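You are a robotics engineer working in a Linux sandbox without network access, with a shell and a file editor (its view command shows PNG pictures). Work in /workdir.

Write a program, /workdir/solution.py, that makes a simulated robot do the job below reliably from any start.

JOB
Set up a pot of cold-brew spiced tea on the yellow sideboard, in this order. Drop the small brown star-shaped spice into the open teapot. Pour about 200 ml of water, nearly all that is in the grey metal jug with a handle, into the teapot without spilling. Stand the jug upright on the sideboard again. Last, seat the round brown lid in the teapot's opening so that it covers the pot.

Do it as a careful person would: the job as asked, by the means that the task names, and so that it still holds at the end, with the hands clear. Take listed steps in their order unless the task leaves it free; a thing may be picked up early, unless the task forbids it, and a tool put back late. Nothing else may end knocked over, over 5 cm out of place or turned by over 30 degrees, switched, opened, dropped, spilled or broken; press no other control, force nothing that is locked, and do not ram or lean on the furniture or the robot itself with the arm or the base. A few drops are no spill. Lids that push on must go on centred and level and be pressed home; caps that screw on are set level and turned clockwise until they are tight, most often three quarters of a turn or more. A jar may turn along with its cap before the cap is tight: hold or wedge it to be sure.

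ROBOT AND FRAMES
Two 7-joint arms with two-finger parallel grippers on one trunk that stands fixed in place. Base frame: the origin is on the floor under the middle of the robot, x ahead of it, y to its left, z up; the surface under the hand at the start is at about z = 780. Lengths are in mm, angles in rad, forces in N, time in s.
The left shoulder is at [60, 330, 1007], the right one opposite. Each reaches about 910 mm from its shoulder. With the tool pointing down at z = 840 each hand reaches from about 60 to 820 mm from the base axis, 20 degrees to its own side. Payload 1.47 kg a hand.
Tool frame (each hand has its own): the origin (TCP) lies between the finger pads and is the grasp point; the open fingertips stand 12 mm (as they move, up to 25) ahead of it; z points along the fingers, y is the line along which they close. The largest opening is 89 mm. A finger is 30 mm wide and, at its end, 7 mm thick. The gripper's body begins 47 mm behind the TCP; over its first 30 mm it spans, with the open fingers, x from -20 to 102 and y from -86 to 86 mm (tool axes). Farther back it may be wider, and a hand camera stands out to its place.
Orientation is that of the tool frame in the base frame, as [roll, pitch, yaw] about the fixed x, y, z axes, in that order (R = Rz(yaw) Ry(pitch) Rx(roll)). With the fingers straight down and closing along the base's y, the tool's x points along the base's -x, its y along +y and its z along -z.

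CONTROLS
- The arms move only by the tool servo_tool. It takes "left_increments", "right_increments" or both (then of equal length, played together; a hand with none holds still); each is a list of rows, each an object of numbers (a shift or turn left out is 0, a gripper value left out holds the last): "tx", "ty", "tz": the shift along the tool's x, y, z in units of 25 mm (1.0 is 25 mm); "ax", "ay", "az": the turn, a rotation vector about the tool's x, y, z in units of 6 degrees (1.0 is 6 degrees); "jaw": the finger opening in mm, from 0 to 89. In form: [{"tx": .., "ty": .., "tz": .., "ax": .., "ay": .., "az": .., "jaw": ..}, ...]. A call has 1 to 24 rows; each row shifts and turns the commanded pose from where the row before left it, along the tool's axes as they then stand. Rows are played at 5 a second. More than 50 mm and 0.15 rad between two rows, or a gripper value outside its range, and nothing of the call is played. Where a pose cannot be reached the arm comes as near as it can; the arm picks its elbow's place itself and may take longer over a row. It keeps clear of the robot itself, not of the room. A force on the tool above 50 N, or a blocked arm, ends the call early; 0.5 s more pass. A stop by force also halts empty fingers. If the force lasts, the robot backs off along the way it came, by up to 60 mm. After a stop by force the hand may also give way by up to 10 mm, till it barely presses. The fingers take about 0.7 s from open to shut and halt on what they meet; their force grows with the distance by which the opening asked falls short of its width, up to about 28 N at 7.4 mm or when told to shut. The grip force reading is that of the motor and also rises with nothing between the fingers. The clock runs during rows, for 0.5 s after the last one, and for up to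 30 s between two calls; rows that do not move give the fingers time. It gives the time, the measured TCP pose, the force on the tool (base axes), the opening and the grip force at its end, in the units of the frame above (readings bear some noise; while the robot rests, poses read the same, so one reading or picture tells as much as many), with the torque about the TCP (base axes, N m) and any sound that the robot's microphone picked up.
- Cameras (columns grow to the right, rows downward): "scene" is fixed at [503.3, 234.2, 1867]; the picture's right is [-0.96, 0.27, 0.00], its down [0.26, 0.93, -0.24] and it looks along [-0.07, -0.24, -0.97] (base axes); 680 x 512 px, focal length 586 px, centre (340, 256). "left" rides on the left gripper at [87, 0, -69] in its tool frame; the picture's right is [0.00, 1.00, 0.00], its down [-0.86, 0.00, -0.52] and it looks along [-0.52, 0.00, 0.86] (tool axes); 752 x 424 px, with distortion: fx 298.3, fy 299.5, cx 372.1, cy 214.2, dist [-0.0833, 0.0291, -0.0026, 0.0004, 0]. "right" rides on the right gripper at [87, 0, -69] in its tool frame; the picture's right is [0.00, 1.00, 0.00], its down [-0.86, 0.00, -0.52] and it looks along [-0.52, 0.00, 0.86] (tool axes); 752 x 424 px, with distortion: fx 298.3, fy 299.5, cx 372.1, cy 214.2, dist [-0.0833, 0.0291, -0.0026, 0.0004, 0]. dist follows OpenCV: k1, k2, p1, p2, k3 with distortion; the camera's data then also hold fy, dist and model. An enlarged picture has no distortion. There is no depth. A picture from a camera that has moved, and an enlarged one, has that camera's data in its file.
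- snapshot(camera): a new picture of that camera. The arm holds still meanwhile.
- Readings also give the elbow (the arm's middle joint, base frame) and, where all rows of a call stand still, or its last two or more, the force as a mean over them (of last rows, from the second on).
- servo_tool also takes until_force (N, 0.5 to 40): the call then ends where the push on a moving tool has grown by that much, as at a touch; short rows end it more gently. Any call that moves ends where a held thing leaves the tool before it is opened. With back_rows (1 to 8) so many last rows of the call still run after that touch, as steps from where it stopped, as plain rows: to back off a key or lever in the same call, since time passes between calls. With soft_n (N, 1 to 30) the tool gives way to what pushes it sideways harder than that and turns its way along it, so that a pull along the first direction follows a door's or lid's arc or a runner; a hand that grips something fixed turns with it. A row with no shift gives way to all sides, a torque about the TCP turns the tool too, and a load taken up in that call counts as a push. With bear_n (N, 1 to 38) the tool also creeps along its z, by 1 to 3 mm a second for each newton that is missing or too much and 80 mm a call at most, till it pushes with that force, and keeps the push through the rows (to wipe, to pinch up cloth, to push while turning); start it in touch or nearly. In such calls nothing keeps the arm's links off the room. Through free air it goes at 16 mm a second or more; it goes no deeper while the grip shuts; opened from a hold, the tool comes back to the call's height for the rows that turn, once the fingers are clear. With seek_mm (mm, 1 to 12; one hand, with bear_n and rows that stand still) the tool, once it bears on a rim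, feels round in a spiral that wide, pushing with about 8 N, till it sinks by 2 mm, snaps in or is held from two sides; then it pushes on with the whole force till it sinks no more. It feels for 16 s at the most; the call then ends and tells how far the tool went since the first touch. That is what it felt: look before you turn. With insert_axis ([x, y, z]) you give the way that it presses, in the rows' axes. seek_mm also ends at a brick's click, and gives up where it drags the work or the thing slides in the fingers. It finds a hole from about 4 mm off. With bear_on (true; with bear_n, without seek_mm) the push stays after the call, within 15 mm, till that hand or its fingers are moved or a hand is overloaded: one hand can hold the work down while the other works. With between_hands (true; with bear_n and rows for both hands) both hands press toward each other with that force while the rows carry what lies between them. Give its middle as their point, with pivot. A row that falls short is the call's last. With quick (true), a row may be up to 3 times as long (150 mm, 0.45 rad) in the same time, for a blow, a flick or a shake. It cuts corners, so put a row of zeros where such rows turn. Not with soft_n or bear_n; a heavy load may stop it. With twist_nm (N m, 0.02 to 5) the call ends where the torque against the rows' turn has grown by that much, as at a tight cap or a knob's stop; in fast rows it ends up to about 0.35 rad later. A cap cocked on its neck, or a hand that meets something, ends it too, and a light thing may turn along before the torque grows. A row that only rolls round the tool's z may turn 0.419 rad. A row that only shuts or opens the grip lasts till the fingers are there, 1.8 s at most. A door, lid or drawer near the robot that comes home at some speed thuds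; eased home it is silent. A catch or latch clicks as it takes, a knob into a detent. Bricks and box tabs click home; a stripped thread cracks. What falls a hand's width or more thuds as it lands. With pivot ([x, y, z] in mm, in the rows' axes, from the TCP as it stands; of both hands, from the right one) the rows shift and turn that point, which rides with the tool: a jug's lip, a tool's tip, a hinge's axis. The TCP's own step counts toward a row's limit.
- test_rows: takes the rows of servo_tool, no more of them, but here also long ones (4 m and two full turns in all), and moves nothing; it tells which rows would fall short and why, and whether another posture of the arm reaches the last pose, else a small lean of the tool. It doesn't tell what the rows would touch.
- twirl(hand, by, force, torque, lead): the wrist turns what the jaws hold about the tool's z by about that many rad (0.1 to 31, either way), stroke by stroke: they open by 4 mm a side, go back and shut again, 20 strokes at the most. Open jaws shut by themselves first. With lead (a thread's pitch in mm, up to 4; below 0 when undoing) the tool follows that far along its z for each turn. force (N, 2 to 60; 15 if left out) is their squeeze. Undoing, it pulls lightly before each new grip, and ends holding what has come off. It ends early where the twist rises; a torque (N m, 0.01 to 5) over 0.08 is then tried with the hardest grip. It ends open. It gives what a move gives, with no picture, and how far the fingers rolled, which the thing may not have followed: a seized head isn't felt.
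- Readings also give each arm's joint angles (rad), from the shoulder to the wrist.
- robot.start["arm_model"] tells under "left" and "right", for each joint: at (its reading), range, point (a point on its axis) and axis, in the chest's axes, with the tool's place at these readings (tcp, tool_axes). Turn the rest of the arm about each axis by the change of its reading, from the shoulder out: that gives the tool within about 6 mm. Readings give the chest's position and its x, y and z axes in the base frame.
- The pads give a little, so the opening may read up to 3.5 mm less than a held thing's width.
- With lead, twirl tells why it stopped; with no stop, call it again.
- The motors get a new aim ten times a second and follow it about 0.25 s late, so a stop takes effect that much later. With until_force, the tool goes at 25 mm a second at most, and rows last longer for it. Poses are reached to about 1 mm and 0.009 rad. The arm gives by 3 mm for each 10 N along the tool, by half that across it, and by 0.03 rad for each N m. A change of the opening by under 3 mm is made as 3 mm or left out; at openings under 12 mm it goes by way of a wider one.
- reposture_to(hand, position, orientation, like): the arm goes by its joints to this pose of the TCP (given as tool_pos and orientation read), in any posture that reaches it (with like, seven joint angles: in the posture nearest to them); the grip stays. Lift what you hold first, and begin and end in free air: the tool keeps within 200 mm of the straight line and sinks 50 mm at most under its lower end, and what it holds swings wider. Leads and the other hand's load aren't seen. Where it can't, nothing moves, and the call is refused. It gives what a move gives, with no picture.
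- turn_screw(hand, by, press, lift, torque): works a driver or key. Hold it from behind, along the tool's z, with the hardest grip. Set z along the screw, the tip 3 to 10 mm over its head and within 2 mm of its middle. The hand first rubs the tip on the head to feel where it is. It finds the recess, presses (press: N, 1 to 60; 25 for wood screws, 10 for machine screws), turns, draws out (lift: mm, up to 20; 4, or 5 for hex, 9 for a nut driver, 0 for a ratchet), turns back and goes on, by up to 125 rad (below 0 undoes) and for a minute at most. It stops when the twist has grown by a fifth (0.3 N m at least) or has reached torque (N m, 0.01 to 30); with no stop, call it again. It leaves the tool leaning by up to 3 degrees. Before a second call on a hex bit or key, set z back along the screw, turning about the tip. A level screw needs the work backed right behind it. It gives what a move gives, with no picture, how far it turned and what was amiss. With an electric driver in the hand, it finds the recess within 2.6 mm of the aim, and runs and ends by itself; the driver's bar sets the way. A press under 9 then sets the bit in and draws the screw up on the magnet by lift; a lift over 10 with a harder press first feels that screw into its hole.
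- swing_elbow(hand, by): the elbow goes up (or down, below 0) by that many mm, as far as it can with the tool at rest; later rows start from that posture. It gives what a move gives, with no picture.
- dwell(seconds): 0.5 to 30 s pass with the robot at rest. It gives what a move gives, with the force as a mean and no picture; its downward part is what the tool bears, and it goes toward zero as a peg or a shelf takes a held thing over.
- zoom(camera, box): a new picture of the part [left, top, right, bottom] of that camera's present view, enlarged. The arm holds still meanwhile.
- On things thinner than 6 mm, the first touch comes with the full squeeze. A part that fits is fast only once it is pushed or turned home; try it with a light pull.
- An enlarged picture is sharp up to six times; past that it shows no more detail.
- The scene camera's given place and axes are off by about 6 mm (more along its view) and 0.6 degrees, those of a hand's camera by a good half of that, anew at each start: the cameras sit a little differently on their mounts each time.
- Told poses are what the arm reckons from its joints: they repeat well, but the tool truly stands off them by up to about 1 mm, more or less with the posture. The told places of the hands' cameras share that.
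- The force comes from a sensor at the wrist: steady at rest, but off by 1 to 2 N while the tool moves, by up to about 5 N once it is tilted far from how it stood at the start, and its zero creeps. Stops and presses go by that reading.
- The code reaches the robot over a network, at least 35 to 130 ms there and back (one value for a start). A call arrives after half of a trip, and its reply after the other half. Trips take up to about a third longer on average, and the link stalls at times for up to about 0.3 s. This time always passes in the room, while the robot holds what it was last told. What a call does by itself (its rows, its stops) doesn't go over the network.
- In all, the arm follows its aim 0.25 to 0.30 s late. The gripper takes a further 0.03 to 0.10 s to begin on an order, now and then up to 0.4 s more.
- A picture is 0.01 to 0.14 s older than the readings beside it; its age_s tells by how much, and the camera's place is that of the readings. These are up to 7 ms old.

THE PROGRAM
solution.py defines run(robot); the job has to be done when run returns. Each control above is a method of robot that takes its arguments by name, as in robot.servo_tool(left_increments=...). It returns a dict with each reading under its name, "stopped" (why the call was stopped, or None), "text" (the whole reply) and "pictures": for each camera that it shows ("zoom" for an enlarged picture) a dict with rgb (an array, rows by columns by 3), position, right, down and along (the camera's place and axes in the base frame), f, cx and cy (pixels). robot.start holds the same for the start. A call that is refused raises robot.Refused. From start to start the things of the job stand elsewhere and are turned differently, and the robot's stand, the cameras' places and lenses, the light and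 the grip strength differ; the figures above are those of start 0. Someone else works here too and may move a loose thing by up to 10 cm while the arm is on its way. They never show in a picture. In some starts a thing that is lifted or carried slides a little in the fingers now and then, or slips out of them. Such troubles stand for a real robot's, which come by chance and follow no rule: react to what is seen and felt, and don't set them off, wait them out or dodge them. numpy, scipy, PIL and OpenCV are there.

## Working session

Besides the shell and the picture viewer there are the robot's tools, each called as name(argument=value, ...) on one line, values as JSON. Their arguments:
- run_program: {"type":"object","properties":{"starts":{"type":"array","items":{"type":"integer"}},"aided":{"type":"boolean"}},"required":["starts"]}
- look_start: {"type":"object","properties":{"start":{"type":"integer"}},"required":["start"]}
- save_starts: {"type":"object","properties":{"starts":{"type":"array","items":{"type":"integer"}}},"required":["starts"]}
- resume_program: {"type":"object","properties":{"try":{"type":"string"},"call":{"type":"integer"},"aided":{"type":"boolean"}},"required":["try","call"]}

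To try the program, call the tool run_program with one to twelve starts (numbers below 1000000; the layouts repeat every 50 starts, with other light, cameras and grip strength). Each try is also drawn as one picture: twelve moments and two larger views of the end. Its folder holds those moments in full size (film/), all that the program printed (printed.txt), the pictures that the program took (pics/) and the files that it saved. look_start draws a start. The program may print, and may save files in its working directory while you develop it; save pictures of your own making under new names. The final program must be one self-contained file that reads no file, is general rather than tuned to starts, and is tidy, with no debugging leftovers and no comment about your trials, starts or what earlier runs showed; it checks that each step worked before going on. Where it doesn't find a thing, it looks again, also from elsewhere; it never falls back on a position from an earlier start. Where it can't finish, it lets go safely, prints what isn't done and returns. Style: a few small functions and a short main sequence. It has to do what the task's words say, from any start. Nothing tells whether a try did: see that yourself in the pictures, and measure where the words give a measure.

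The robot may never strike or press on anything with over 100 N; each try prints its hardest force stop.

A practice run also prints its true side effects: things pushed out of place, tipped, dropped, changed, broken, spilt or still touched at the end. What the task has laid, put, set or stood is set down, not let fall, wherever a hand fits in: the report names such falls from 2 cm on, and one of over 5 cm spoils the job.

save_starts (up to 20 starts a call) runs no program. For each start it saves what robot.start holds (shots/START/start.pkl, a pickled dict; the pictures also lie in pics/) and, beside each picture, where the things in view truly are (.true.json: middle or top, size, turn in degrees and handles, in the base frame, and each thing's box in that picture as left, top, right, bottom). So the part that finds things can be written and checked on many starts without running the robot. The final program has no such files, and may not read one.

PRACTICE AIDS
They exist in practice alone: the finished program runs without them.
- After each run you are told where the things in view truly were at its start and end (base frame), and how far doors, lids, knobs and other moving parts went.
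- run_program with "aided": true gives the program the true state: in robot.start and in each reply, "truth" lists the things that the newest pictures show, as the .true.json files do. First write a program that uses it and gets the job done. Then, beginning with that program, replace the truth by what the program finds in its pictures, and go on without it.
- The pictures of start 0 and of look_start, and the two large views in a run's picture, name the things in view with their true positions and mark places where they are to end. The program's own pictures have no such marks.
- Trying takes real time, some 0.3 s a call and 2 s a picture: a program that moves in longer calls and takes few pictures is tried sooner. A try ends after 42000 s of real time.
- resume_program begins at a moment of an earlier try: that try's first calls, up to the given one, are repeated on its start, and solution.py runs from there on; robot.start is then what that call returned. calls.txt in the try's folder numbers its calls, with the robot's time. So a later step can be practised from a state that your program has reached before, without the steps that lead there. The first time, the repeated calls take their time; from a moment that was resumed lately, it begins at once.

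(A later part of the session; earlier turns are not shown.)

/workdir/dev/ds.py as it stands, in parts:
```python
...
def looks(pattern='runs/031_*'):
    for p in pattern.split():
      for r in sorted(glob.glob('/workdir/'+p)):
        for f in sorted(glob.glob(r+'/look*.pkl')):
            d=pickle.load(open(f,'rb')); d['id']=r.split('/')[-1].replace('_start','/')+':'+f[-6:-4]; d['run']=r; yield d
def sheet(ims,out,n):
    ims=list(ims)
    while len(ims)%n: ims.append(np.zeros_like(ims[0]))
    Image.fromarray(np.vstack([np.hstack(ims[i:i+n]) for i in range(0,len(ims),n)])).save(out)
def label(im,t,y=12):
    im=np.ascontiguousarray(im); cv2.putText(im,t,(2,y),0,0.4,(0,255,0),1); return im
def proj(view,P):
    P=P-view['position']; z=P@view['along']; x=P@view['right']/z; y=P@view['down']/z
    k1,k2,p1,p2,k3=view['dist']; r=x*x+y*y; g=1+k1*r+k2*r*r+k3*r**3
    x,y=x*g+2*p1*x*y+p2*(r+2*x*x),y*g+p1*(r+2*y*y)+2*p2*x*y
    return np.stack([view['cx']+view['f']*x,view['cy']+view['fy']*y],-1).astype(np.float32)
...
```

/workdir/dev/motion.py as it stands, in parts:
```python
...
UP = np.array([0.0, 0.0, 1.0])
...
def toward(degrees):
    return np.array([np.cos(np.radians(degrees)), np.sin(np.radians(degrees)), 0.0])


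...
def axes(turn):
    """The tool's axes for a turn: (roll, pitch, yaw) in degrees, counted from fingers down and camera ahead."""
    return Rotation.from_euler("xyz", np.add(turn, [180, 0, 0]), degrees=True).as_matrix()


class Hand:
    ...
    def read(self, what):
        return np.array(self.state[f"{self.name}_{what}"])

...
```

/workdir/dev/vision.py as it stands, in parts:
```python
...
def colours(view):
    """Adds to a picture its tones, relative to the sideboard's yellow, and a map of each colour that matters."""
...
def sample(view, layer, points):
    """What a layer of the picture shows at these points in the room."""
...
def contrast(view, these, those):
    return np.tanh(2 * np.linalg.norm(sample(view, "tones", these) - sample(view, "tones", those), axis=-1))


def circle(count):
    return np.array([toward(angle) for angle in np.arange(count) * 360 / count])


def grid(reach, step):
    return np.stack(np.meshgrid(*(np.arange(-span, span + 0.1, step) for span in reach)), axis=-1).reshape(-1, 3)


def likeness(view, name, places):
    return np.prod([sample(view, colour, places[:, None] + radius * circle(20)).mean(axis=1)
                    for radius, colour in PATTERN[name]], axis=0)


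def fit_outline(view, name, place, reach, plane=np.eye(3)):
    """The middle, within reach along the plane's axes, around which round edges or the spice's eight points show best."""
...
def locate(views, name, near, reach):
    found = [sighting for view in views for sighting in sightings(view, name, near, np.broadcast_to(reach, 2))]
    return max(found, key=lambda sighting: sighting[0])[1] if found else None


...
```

View /tmp/a.png

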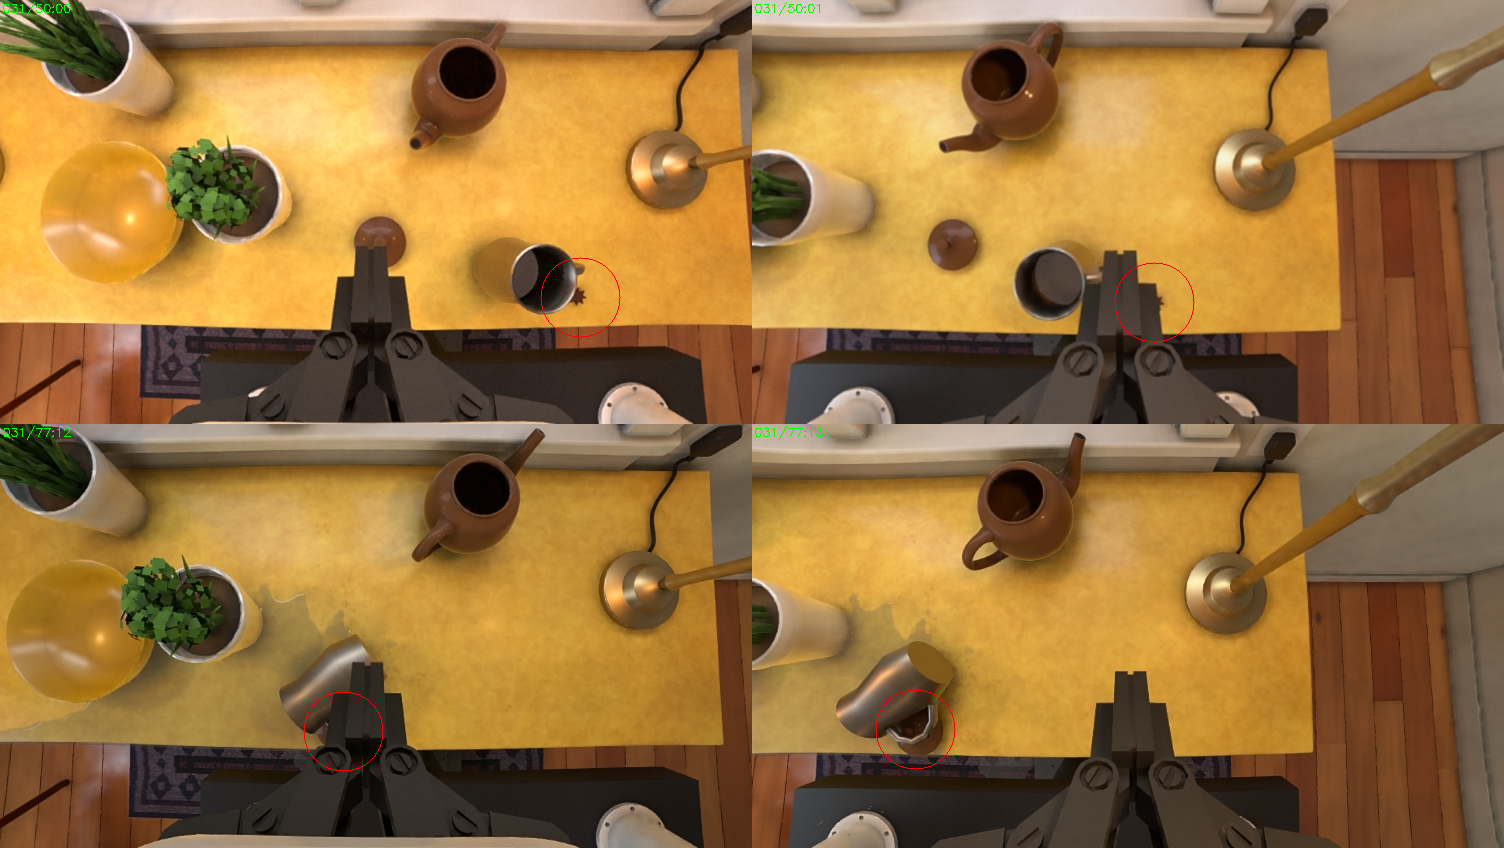

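```bash
cd /workdir; cat > dev/ev7.py <<'E'
import sys,time; sys.path.insert(0,'/workdir/dev')
from ds import *
exec(open('/workdir/dev/motion.py').read()+open('/workdir/dev/vision.py').read())
base=None
for d in looks(sys.argv[1]):
    if d['by']=='close_in': base=None
    if d['by']!='jug_slide' and not(d['by']=='sight_teapot' and d['up']=='pour_water'): continue
    v=colours(d['view']); p,t=d['pose']; A=axes(t)
    s=((d['true']['jug'][3]-p)@A)
    if base is None:
        q,o=fit_outline(v,'jug',p+A@[0,-37.5,-23],(8,8,10),A); base=(q-p)@A; s0=s
        print(d['id'],'BASE',base,'%.2f'%o,'true',s,'w %.1f'%d['width'])
    else:
        q,o=fit_outline(v,'jug',p+A@(base+[0,0,10]),(2,2,14),A); q=(q-p)@A
        x=''
        if t[0]<-50:
            c=d['true']['teapot'][0]; pp,oo=fit_outline(v,'teapot',c,(8,8,6)); x=f'pot {pp-c} {oo:.2f} {likeness(v,"teapot",pp[None])}'
        print(d['id'],'     ',q-base,'%.2f'%o,'true',s-s0,'w %.1f'%d['width'],'roll %.0f'%t[0],x)
E
python3 dev/ev7.py 'runs/027_* runs/030_* runs/031_*'
```

```text
027/54:11 BASE [  0.  -40.5 -15.5] 0.70 true [ 19.63 -29.41  47.75] w 11.2
027/57:11 BASE [ -4.5 -43.  -15. ] 0.62 true [-19.5  -30.19  47.61] w 11.2
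027/59:11 BASE [ -3.5 -44.  -15. ] 0.62 true [-19.14 -29.63  47.62] w 11.2
027/60:11 BASE [ -7.  -45.  -14.5] 0.57 true [-20.34 -29.83  47.52] w 11.2
027/61:11 BASE [ -5.5 -37.5 -14.5] 0.65 true [-20.95 -28.67  48.95] w 11.2
027/63:11 BASE [ -8.5 -46.5 -13. ] 0.54 true [-20.08 -29.68  47.41] w 11.2
027/64:11 BASE [ -1.5 -46.5 -19. ] 0.58 true [-18.83 -30.15  46.81] w 11.1
027/65:11 BASE [  1.  -37.5 -16.5] 0.65 true [ 20.33 -29.17  48.32] w 11.2
027/66:11 BASE [ -8.5 -45.5 -13.5] 0.53 true [-20.48 -29.81  48.04] w 11.2
027/68:11 BASE [ -2.  -40.  -16.5] 0.69 true [-18.64 -27.33  54.2 ] w 10.8
027/69:11 BASE [  2.  -35.5 -16. ] 0.68 true [-20.13 -29.82  47.57] w 11.2
027/70:15 BASE [ -9.5 -39.5 -13.5] 0.64 true [ 19.42 -29.64  48.49] w 11.1
030/65:11 BASE [  0.5 -38.  -17. ] 0.66 true [ 19.47 -29.91  47.13] w 11.2
030/65:12       [-0.  -0.   0.5] 0.65 true [0.16 0.12 0.64] w 11.2 roll 0 
030/65:13       [ 0.  -0.5  0.5] 0.65 true [0.16 0.12 0.64] w 11.2 roll 0 
030/65:14       [-0.5 -3.   0.5] 0.59 true [-0.03  0.21  0.89] w 11.2 roll -60 pot [ 4.  2. -6.] 0.53 [0.3]
030/73:11 BASE [ -0.5 -44.  -16.5] 0.40 true [-19.3   29.34  47.18] w 11.2
030/73:12       [ 1.5 -0.5  7. ] 0.60 true [0.02 0.86 0.2 ] w 11.2 roll -0 
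030/73:13       [ 1.5 -1.   7. ] 0.61 true [-0.44 -0.04  0.19] w 11.2 roll -0 
030/73:14       [-0.5 -4.   0. ] 0.53 true [-0.05  0.89  0.17] w 11.2 roll 60 
031/50:11 BASE [ -8.  -40.  -13.5] 0.55 true [-19.32 -30.25  48.45] w 11.2
031/50:12       [ 2. -4. -1.] 0.55 true [-0.04  0.25  0.12] w 11.2 roll 0 
031/50:13       [-0.5  0.   0.5] 0.54 true [-0.04  0.25  0.12] w 11.2 roll 0 
031/50:14       [0. 0. 0.] 0.53 true [ 0.89 -0.   -1.07] w 11.2 roll -59 pot [-2.5  2.  -3. ] 0.50 [0.25]
031/62:11 BASE [ -7.  -37.5 -14. ] 0.61 true [ 19.19 -29.93  48.14] w 11.2
031/62:12       [ 2. -3. 20.] 0.67 true [-1.57  6.71 17.75] w 9.9 roll -0 
031/62:13       [ 2.5 -4.  21. ] 0.67 true [-1.57  6.71 17.75] w 9.9 roll -0 
031/62:18 BASE [ -7.  -36.  -14.5] 0.61 true [ 19.02 -29.12  47.94] w 11.2
031/62:19       [ 3.5 -1.5  1. ] 0.64 true [0.3  1.26 6.02] w 11.2 roll -0 
031/62:20       [ 4. -2.  1.] 0.63 true [0.17 0.27 6.02] w 11.2 roll -0 
031/62:21       [ 4.  -0.5 -0. ] 0.66 true [0.58 0.96 5.18] w 11.2 roll -59 pot [ 3.5 -4.  -6.5] 0.59 [0.36]
031/67:15 BASE [ -7.5 -45.5 -14. ] 0.55 true [-19.41 -29.2   48.1 ] w 11.1
031/67:16       [ 4. -1. -0.] 0.62 true [0.26 1.12 5.06] w 10.8 roll 0 
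031/67:17       [ 4.   1.5 -1.5] 0.64 true [0.26 1.12 5.06] w 10.8 roll 0 
031/67:18       [ 3.5 -1.  -1. ] 0.63 true [0.58 0.63 4.42] w 11.1 roll -60 pot [-1.5  2.5 -5.5] 0.52 [0.23]
031/71:11 BASE [ -6.  -45.5 -14.5] 0.59 true [-19.79 -29.69  46.16] w 11.2
031/71:12       [ 0.5 -3.  -0.5] 0.56 true [-0.36  0.05  0.93] w 11.2 roll -0 
031/71:13       [ 0.  -3.  -0.5] 0.57 true [-0.36  0.05  0.93] w 11.2 roll -0 
031/71:14       [-0.5 -3.   0.5] 0.54 true [ 0.81 -0.33  0.02] w 11.2 roll -60 pot [-4.   7.5 -2. ] 0.45 [0.18]
031/72:11 BASE [ -7.  -35.5 -13.5] 0.61 true [ 18.84 -28.71  49.  ] w 11.2
031/72:12       [ 4.  -1.5  9.5] 0.65 true [-2.26  3.89 12.67] w 10.4 roll -0 
031/72:13       [3.  2.  6.5] 0.65 true [-2.26  3.89 12.67] w 10.4 roll -0 
031/72:18 BASE [ -7.  -37.  -13.5] 0.60 true [ 19.89 -30.44  48.13] w 11.2
031/72:19       [-1.  2. -0.] 0.58 true [-0.87  0.69 -0.28] w 11.2 roll -0 
031/72:20       [-0.  -1.5 -0.5] 0.57 true [-0.87  0.69 -0.28] w 11.2 roll -0 
031/72:21       [ 1. -1. -1.] 0.59 true [-0.29 -0.97 -0.76] w 11.2 roll -59 pot [ 2.5 -2.5 -7. ] 0.54 [0.3]
031/73:11 BASE [ -0. -38. -11.] 0.69 true [-19.17 -29.9   47.92] w 11.2
031/73:12       [-0.5 -2.   0.5] 0.64 true [ 0.35 -0.01 -0.11] w 11.2 roll -0 
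031/73:13       [-0.5 -2.   0.5] 0.64 true [-0.6  -0.32 -0.11] w 11.2 roll -0 
031/73:14       [-4. -2.  5.] 0.61 true [-0.71  0.15 -0.08] w 11.2 roll -60 pot [ 7.  4. -7.] 0.55 [0.27]
031/74:11 BASE [-10.  -47.  -13.5] 0.54 true [ 19.3  -30.04  46.89] w 11.2
031/74:12       [ 1.5 -2.  -0. ] 0.52 true [ 0.89 -0.14  0.57] w 11.2 roll -0 
031/74:13       [ 1.5 -2.   0. ] 0.53 true [ 0.89 -0.14  0.57] w 11.2 roll -0 
031/74:14       [4.  2.5 0. ] 0.55 true [0.07 0.34 4.91] w 11.2 roll -59 pot [-1.5  1.5 -7.5] 0.48 [0.2]
031/75:11 BASE [ -3.  -34.  -15.5] 0.62 true [-19.21 -29.14  48.16] w 11.2
031/75:12       [ 1.  -2.  -0.5] 0.58 true [ 0.17 -0.32  0.36] w 11.2 roll -0 
031/75:13       [ 4. -1. -4.] 0.62 true [ 0.17 -0.32  0.36] w 11.2 roll -0 
031/75:14       [-4. -0.  3.] 0.60 true [-0.39 -0.6  -0.28] w 11.2 roll -60 pot [ 4.   0.5 -5. ] 0.53 [0.28]
031/76:11 BASE [ -9.5 -43.  -12. ] 0.65 true [-19.12 -29.22  47.07] w 11.2
031/76:12       [-0.5  0.5 -0. ] 0.64 true [-0.26 -0.1   0.39] w 11.2 roll -0 
031/76:13       [-1.5  0.5 -0. ] 0.64 true [-1.24  0.07  0.38] w 11.2 roll -0 
031/76:14       [-4. -4.  2.] 0.63 true [-0.34  0.64 -0.08] w 11.2 roll -59 pot [ 6.  -8.5 -8. ] 0.56 [0.3]
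031/77:11 BASE [ -4.  -33.5 -14.5] 0.66 true [ 19.55 -30.03  48.02] w 11.2
031/78:23 BASE [ -5.5 -37.5 -14.5] 0.66 true [-19.28 -30.34  47.41] w 11.3
031/78:24       [0.  0.5 0.5] 0.57 true [ 0.04 -0.09  0.58] w 11.3 roll -0 
031/78:25       [-0.5  0.5  1. ] 0.58 true [-0.95  0.09  0.58] w 11.3 roll -0 
031/78:26       [ 2.5 -1.   6. ] 0.63 true [0.76 2.71 8.94] w 10.7 roll -59 pot [ 4.5 -1.5 -8. ] 0.55 [0.3]
031/79:11 BASE [ -6.  -43.  -14.5] 0.49 true [ 20.   -29.52  47.53] w 11.2
031/79:12       [ 1.5 -4.  -0.5] 0.46 true [-0.98  0.35  0.02] w 11.2 roll 0 
031/79:13       [-3.5 -1.   1.5] 0.45 true [-0.98  0.35  0.02] w 11.2 roll 0 
031/79:14       [ 0.  -4.  -0.5] 0.48 true [-1.08  0.97  0.13] w 11.2 roll -59 pot [-3.   1.5 -7.5] 0.46 [0.2]
```

```bash
cd /workdir; cat > dev/ev7.py <<'E'
import sys,time; sys.path.insert(0,'/workdir/dev')
from ds import *
exec(open('/workdir/dev/motion.py').read()+open('/workdir/dev/vision.py').read())
def depth(v,p,A,mode):
    ang=np.arange(*mode['arc'],3); arc=np.array([toward(a) for a in ang])
    offs=np.array([0,-37.5,-10])+grid((0,mode['y'],22),0.5)
    h=mode['h']*UP
    def pts(r,d): return p+(offs[:,None]+r*arc+d)@A.T
    if mode['signed']: fit=np.tanh(2*(sample(v,'tones',pts(39,h))-sample(v,'tones',pts(39,-h)))[...,1]).mean(axis=1)
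    else: fit=contrast(v,pts(39,h),pts(39,-h)).mean(axis=1)
    return offs[fit.argmax()],fit.max()
modes=[dict(arc=a,y=y,h=h,signed=s) for a in((-45,46),(-75,46),(-30,31)) for y in(0,6) for h in(0.7,1.5) for s in(0,1)]
E=[[] for m in modes]; O=[[] for m in modes]; B=[[] for m in modes]; base=None; ids=[]
for d in looks(sys.argv[1]):
    if d['by']=='close_in': base=None
    if d['by']!='jug_slide' and not(d['by']=='sight_teapot' and d['up']=='pour_water'): continue
    if d['id'].startswith('030/73'): continue
    v=colours(d['view']); p,t=d['pose']; A=axes(t)
    s=((d['true']['jug'][3]-p)@A)
    r=[depth(v,p,A,m) for m in modes]
    for k,x in enumerate(r): O[k].append(x[1])
    if base is None:
        base=r; s0=s
        for k,x in enumerate(r): B[k].append(x[0][2]-s[2]+48)
    else:
        ids.append((d['id'],s[2]-s0[2]))
        for k,x in enumerate(r): E[k].append(x[0][2]-base[k][0][2]-(s[2]-s0[2]))
for m,e,o,b in zip(modes,E,O,B): print(m,'err',np.percentile(np.abs(e),[50,90,100]),'fit',np.percentile(o,[0,50]),'base',np.percentile(b,[0,10,50,90,100]))
k=int(np.argmin([np.abs(e).max() for e in E])); print(modes[k]); print([(i[0],round(i[1],1),round(e,1)) for i,e in zip(ids,E[k]) if abs(e)>1.5 or i[1]>3])
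E
python3 dev/ev7.py 'runs/027_* runs/030_* runs/031_*'
```

```text
{'arc': (-45, 46), 'y': 0, 'h': 0.7, 'signed': 0} err [ 1.4  11.38 28.75] fit [0.49 0.75] base [-32.49 -23.85 -19.41 -16.47 -11.92]
{'arc': (-45, 46), 'y': 0, 'h': 0.7, 'signed': 1} err [0.48 1.59 3.58] fit [0.18 0.59] base [-24.7  -23.22 -20.64 -16.47 -11.92]
{'arc': (-45, 46), 'y': 0, 'h': 1.5, 'signed': 0} err [ 0.93 17.62 27.17] fit [0.69 0.86] base [-32.49 -22.97 -19.45 -15.97 -10.92]
{'arc': (-45, 46), 'y': 0, 'h': 1.5, 'signed': 1} err [0.73 1.9  4.08] fit [0.29 0.69] base [-24.2  -22.56 -20.91 -15.97 -10.92]
{'arc': (-45, 46), 'y': 6, 'h': 0.7, 'signed': 0} err [0.89 2.08 2.75] fit [0.72 0.9 ] base [-24.7  -22.72 -21.63 -16.29 -11.92]
{'arc': (-45, 46), 'y': 6, 'h': 0.7, 'signed': 1} err [0.55 2.08 3.25] fit [0.56 0.82] base [-24.7  -22.72 -21.63 -16.47 -11.92]
{'arc': (-45, 46), 'y': 6, 'h': 1.5, 'signed': 0} err [ 1.19  9.94 23.67] fit [0.83 0.96] base [-32.49 -23.15 -20.94 -16.   -11.42]
{'arc': (-45, 46), 'y': 6, 'h': 1.5, 'signed': 1} err [0.72 2.11 3.38] fit [0.59 0.86] base [-24.2  -22.45 -20.91 -15.47 -11.42]
{'arc': (-75, 46), 'y': 0, 'h': 0.7, 'signed': 0} err [ 0.6   6.37 13.86] fit [0.47 0.66] base [-32.49 -23.85 -21.31 -16.59 -11.92]
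{'arc': (-75, 46), 'y': 0, 'h': 0.7, 'signed': 1} err [0.48 2.29 5.42] fit [0.1  0.42] base [-24.7  -23.24 -20.81 -16.47 -11.92]
{'arc': (-75, 46), 'y': 0, 'h': 1.5, 'signed': 0} err [ 2.08 17.96 19.17] fit [0.66 0.83] base [-32.49 -23.57 -21.11 -15.98 -11.92]
{'arc': (-75, 46), 'y': 0, 'h': 1.5, 'signed': 1} err [0.71 2.26 3.92] fit [0.12 0.51] base [-26.2  -22.47 -21.14 -15.7  -10.92]
{'arc': (-75, 46), 'y': 6, 'h': 0.7, 'signed': 0} err [ 0.94  2.07 24.25] fit [0.68 0.78] base [-24.7  -23.18 -21.81 -16.57 -12.92]
{'arc': (-75, 46), 'y': 6, 'h': 0.7, 'signed': 1} err [0.69 1.94 2.75] fit [0.34 0.58] base [-25.2  -22.72 -21.63 -16.47 -11.92]
{'arc': (-75, 46), 'y': 6, 'h': 1.5, 'signed': 0} err [ 1.59 21.06 23.75] fit [0.81 0.9 ] base [-32.49 -24.21 -21.5  -16.67 -13.42]
{'arc': (-75, 46), 'y': 6, 'h': 1.5, 'signed': 1} err [0.63 1.94 3.75] fit [0.39 0.58] base [-25.7  -22.66 -21.45 -15.7  -11.92]
{'arc': (-30, 31), 'y': 0, 'h': 0.7, 'signed': 0} err [ 0.93  4.84 13.24] fit [0.55 0.83] base [-32.49 -24.6  -20.16 -16.47 -11.92]
{'arc': (-30, 31), 'y': 0, 'h': 0.7, 'signed': 1} err [0.53 1.87 4.08] fit [0.2  0.71] base [-24.7  -22.97 -21.13 -16.47 -11.92]
{'arc': (-30, 31), 'y': 0, 'h': 1.5, 'signed': 0} err [ 0.85 14.7  27.67] fit [0.74 0.94] base [-32.49 -23.53 -19.91 -16.27 -11.42]
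{'arc': (-30, 31), 'y': 0, 'h': 1.5, 'signed': 1} err [0.67 3.01 5.08] fit [0.35 0.85] base [-24.2  -22.77 -21.45 -16.27 -11.92]
{'arc': (-30, 31), 'y': 6, 'h': 0.7, 'signed': 0} err [0.89 2.11 3.75] fit [0.79 1.  ] base [-24.7  -22.74 -21.91 -16.47 -11.92]
{'arc': (-30, 31), 'y': 6, 'h': 0.7, 'signed': 1} err [0.93 2.11 3.75] fit [0.6  0.97] base [-24.7  -22.93 -21.91 -16.47 -11.92]
{'arc': (-30, 31), 'y': 6, 'h': 1.5, 'signed': 0} err [ 0.9   2.65 20.94] fit [0.88 1.  ] base [-24.2  -23.06 -21.13 -15.79 -11.92]
{'arc': (-30, 31), 'y': 6, 'h': 1.5, 'signed': 1} err [0.53 2.12 3.25] fit [0.7  0.99] base [-24.2  -22.86 -21.13 -15.97 -11.92]
{'arc': (-45, 46), 'y': 6, 'h': 0.7, 'signed': 0}
[('031/50:14', np.float64(-1.1), np.float64(2.1)), ('031/62:12', np.float64(17.7), np.float64(2.8)), ('031/62:13', np.float64(17.7), np.float64(2.8)), ('031/62:19', np.float64(6.0), np.float64(1.0)), ('031/62:20', np.float64(6.0), np.float64(1.5)), ('031/62:21', np.float64(5.2), np.float64(2.3)), ('031/67:16', np.float64(5.1), np.float64(1.4)), ('031/67:17', np.float64(5.1), np.float64(0.9)), ('031/67:18', np.float64(4.4), np.float64(2.1)), ('031/71:13', np.float64(0.9), np.float64(-1.9)), ('031/72:12', np.float64(12.7), np.float64(-0.2)), ('031/72:13', np.float64(12.7), np.float64(-0.2)), ('031/74:14', np.float64(4.9), np.float64(2.1)), ('031/76:13', np.float64(0.4), np.float64(-1.9)), ('031/78:26', np.float64(8.9), np.float64(-0.9))]
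```

```bash
cd /workdir; cat > dev/ev8.py <<'E'
import sys,time; sys.path.insert(0,'/workdir/dev')
from ds import *
exec(open('/workdir/dev/motion.py').read()+open('/workdir/dev/vision.py').read())
ims=[];E=[]
for d in looks(sys.argv[1]):
    if d['by']=='close_in' and d['name']=='lid': grip=d['pose'][1]; pick=d
    if not(d['by']=='sight_teapot' and d['up']=='seat_lid'): continue
    v=colours(d['view']); p,t=d['pose']; A=axes(t); G=axes((0,round(grip[1]/8)*8,grip[2]))
    true=(d['true']['lid'][0]+[0,0,10]-p)@A+10*(UP@-G)
    nominal=(-24*UP+16*G[:,2])@G
    q,o=fit_outline(v,'lid',p+A@nominal,(8,8,6),A@G.T); off=(q-p)@A
    q2,o2=fit_outline(v,'lid',p+A@nominal,(8,8,0),A@G.T); off2=(q2-p)@A
    c=d['true']['teapot'][0]; op=locate([v],'teapot',c,30)
    if op is None: print(d['id'],'no pot'); continue
    side=1 if d['hand']=='left' else -1
    L=axes((0,round(grip[1]/8)*8,t[2]-(150*side if grip[1]>4 else 0)))
    e=[(op-L@x+L@true-c)[:2] for x in (off,off2,nominal)]; E.append([np.linalg.norm(x) for x in e])
    print(d['id'],d['hand'][0],round(grip[1]),'true',true-nominal,'fit',off-true,'%.2f'%o,off2-true,'%.2f'%o2,'pot',(op-c)@A,'err',np.array(E[-1]))
    im=d['view']['rgb'].copy()
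    for u in proj(d['view'],q+43*circle(60)@(A@G.T).T): cv2.circle(im,(int(u[0]),int(u[1])),1,(0,255,255),-1)
    for u in proj(d['view'],op+38.5*circle(30)): cv2.circle(im,(int(u[0]),int(u[1])),1,(0,255,255),-1)
    ims.append(label(im,d['id']))
print(np.percentile(E,[50,90,100],axis=0)); sheet(ims[-6:],'/tmp/a.png',2)
E
python3 dev/ev8.py 'runs/027_* runs/030_* runs/031_*'
```

```text
027/54:21 l 8 true [ 0.04 -0.14  0.34] fit [-1.24 -0.62 -4.21] 0.72 [-2.83 -0.1   0.05] 0.61 pot [-3.46 -1.89 -1.25] err [5.01 6.19 4.01]
027/57:21 l 0 true [-0.32  1.33 -0.52] fit [-5.   -4.11  8.02] 0.75 [1.18 0.25 0.52] 0.50 pot [-4.34 -4.49 -1.62] err [0.54 7.5  5.87]
027/59:21 l 0 true [0.18 0.2  0.71] fit [ 0.27 -3.7  -3.21] 0.79 [-1.13 -3.88 -0.71] 0.76 pot [-2.51 -5.25 -0.9 ] err [3.32 2.05 5.63]
027/60:21 l 8 true [ 0.57 -0.62 -0.66] fit [ 4.17 -0.45 -3.03] 0.75 [ 2.8  -0.32  0.19] 0.64 pot [1.16 0.07 0.42] err [5.58 3.8  1.35]
027/61:21 l 0 true [ 0.45 -0.5   0.57] fit [ 0.62 -0.55 -0.57] 0.81 [ 0.62 -0.55 -0.57] 0.81 pot [-0.89 -0.6  -0.32] err [1.56 1.56 1.21]
027/63:21 l 0 true [ 0.6  -0.2   0.16] fit [-0.71 -3.44  2.84] 0.75 [ 1.72 -2.82 -0.16] 0.62 pot [-0.08 -2.69 -0.04] err [0.97 1.81 2.94]
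027/64:21 l 0 true [ 0.68 -0.07  0.22] fit [ 4.12 -2.79 -1.22] 0.79 [ 3.75 -2.46 -0.22] 0.78 pot [ 2.65 -3.09  0.95] err [1.34 1.12 4.71]
027/65:21 r 0 true [-0.19  0.04  0.17] fit [ 1.53 -0.48  4.33] 0.81 [ 2.65 -0.47 -0.17] 0.53 pot [0.67 0.2  0.25] err [1.07 2.05 0.58]
027/66:21 l 0 true [-0.18  0.01 -0.25] fit [-2.35  4.    3.25] 0.80 [-0.94  4.14  0.25] 0.74 pot [-3.24  4.59 -1.19] err [1.25 2.55 5.86]
027/68:21 l 0 true [-0.58 -0.1  -0.22] fit [-1.32 -3.42 -0.28] 0.80 [-1.76 -3.18  0.22] 0.79 pot [-0.13 -3.35 -0.05] err [1.18 1.63 3.52]
027/69:21 l 0 true [ 0.22 -0.19  0.09] fit [ 4.31 -3.78 -0.59] 0.78 [ 4.32 -3.07 -0.09] 0.77 pot [ 2.38 -3.03  0.86] err [1.93 1.79 4.23]
027/70:25 l 0 true [-0.89 -0.13 -0.42] fit [-5.33 -3.66  0.42] 0.81 [-5.33 -3.66  0.42] 0.81 pot [-6.4  -4.5  -2.36] err [1.72 1.72 9.  ]
030/65:20 l 0 true [ 0.22 -0.25  0.16] fit [-0.65  0.5   0.84] 0.79 [-0.22  0.25 -0.16] 0.76 pot [-0.85  0.29 -0.31] err [0.33 0.68 0.68]
030/73:20 l 0 true [ 0.73  0.43 -0.36] fit [ 0.23 -0.13  5.86] 0.79 [ 2.86 -3.5   0.36] 0.53 pot [-0.05 -1.04 -0.02] err [0.96 3.81 0.91]
031/50:24 l 0 true [-0.24 -0.57  0.75] fit [ 0.11 -0.84  3.25] 0.83 [ 1.26  0.12 -0.75] 0.53 pot [-0.63 -1.79 -0.23] err [1.23 2.72 2.54]
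031/62:31 l 0 true [-0.76  0.17  0.18] fit [-1.44  1.12  7.82] 0.76 [ 3.62  5.32 -0.18] 0.46 pot [-0.82  0.83 -0.3 ] err [0.64 6.35 1.91]
031/67:24 r 0 true [-0.05  0.34 -0.03] fit [ 2.9  -2.43 -1.47] 0.79 [ 1.99 -3.08  0.03] 0.77 pot [ 1.6  -2.17  0.57] err [1.23 0.96 2.46]
031/71:20 l 0 true [ 1.01 -0.16  0.06] fit [ 0.68 -1.02  0.94] 0.80 [ 1.38 -1.07 -0.06] 0.74 pot [-0.56 -2.67 -0.2 ] err [2.09 2.55 2.87]
031/72:27 l 0 true [-0.53  0.45 -0.31] fit [1.65 1.79 4.81] 0.78 [ 3.43 -0.23  0.31] 0.54 pot [1.07 0.7  0.39] err [1.19 2.48 1.31]
031/73:20 l 0 true [-1.69 -0.13 -0.15] fit [ 0.73 -0.17  7.15] 0.77 [ 2.43 -2.26  0.15] 0.53 pot [ 0.35 -0.76  0.13] err [0.69 2.55 1.59]
031/74:20 l 8 true [-2.35  0.03  0.64] fit [ 0.77 -1.46 -6.98] 0.65 [-0.44 -0.79 -0.24] 0.60 pot [-0.44 -1.92 -0.16] err [4.06 2.69 3.54]
031/75:24 l 0 true [ 0.62 -1.01 -0.22] fit [1.19 2.74 1.22] 0.81 [1.89 2.73 0.22] 0.81 pot [1.36 2.04 0.49] err [0.75 0.82 2.3 ]
031/76:20 l 0 true [-0.46 -0.5   0.77] fit [-2.6  -1.47  4.73] 0.79 [ 2.14 -3.65 -0.77] 0.47 pot [-2.84 -0.59 -1.02] err [0.98 6.   3.64]
031/78:36 l 0 true [-0.49 -0.07 -0.47] fit [2.65 4.14 5.47] 0.81 [3.91 1.76 0.47] 0.48 pot [2.47 2.68 0.9 ] err [1.46 1.57 3.38]
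031/79:20 r 0 true [-0.09  0.54  0.15] fit [ 2.19 -0.23 -5.65] 0.79 [ 0.98  0.67 -0.15] 0.57 pot [-0.72 -0.08 -0.26] err [2.96 1.9  0.97]
[[1.23 2.05 2.87]
 [3.77 6.11 5.77]
 [5.58 7.5  9.  ]]
```

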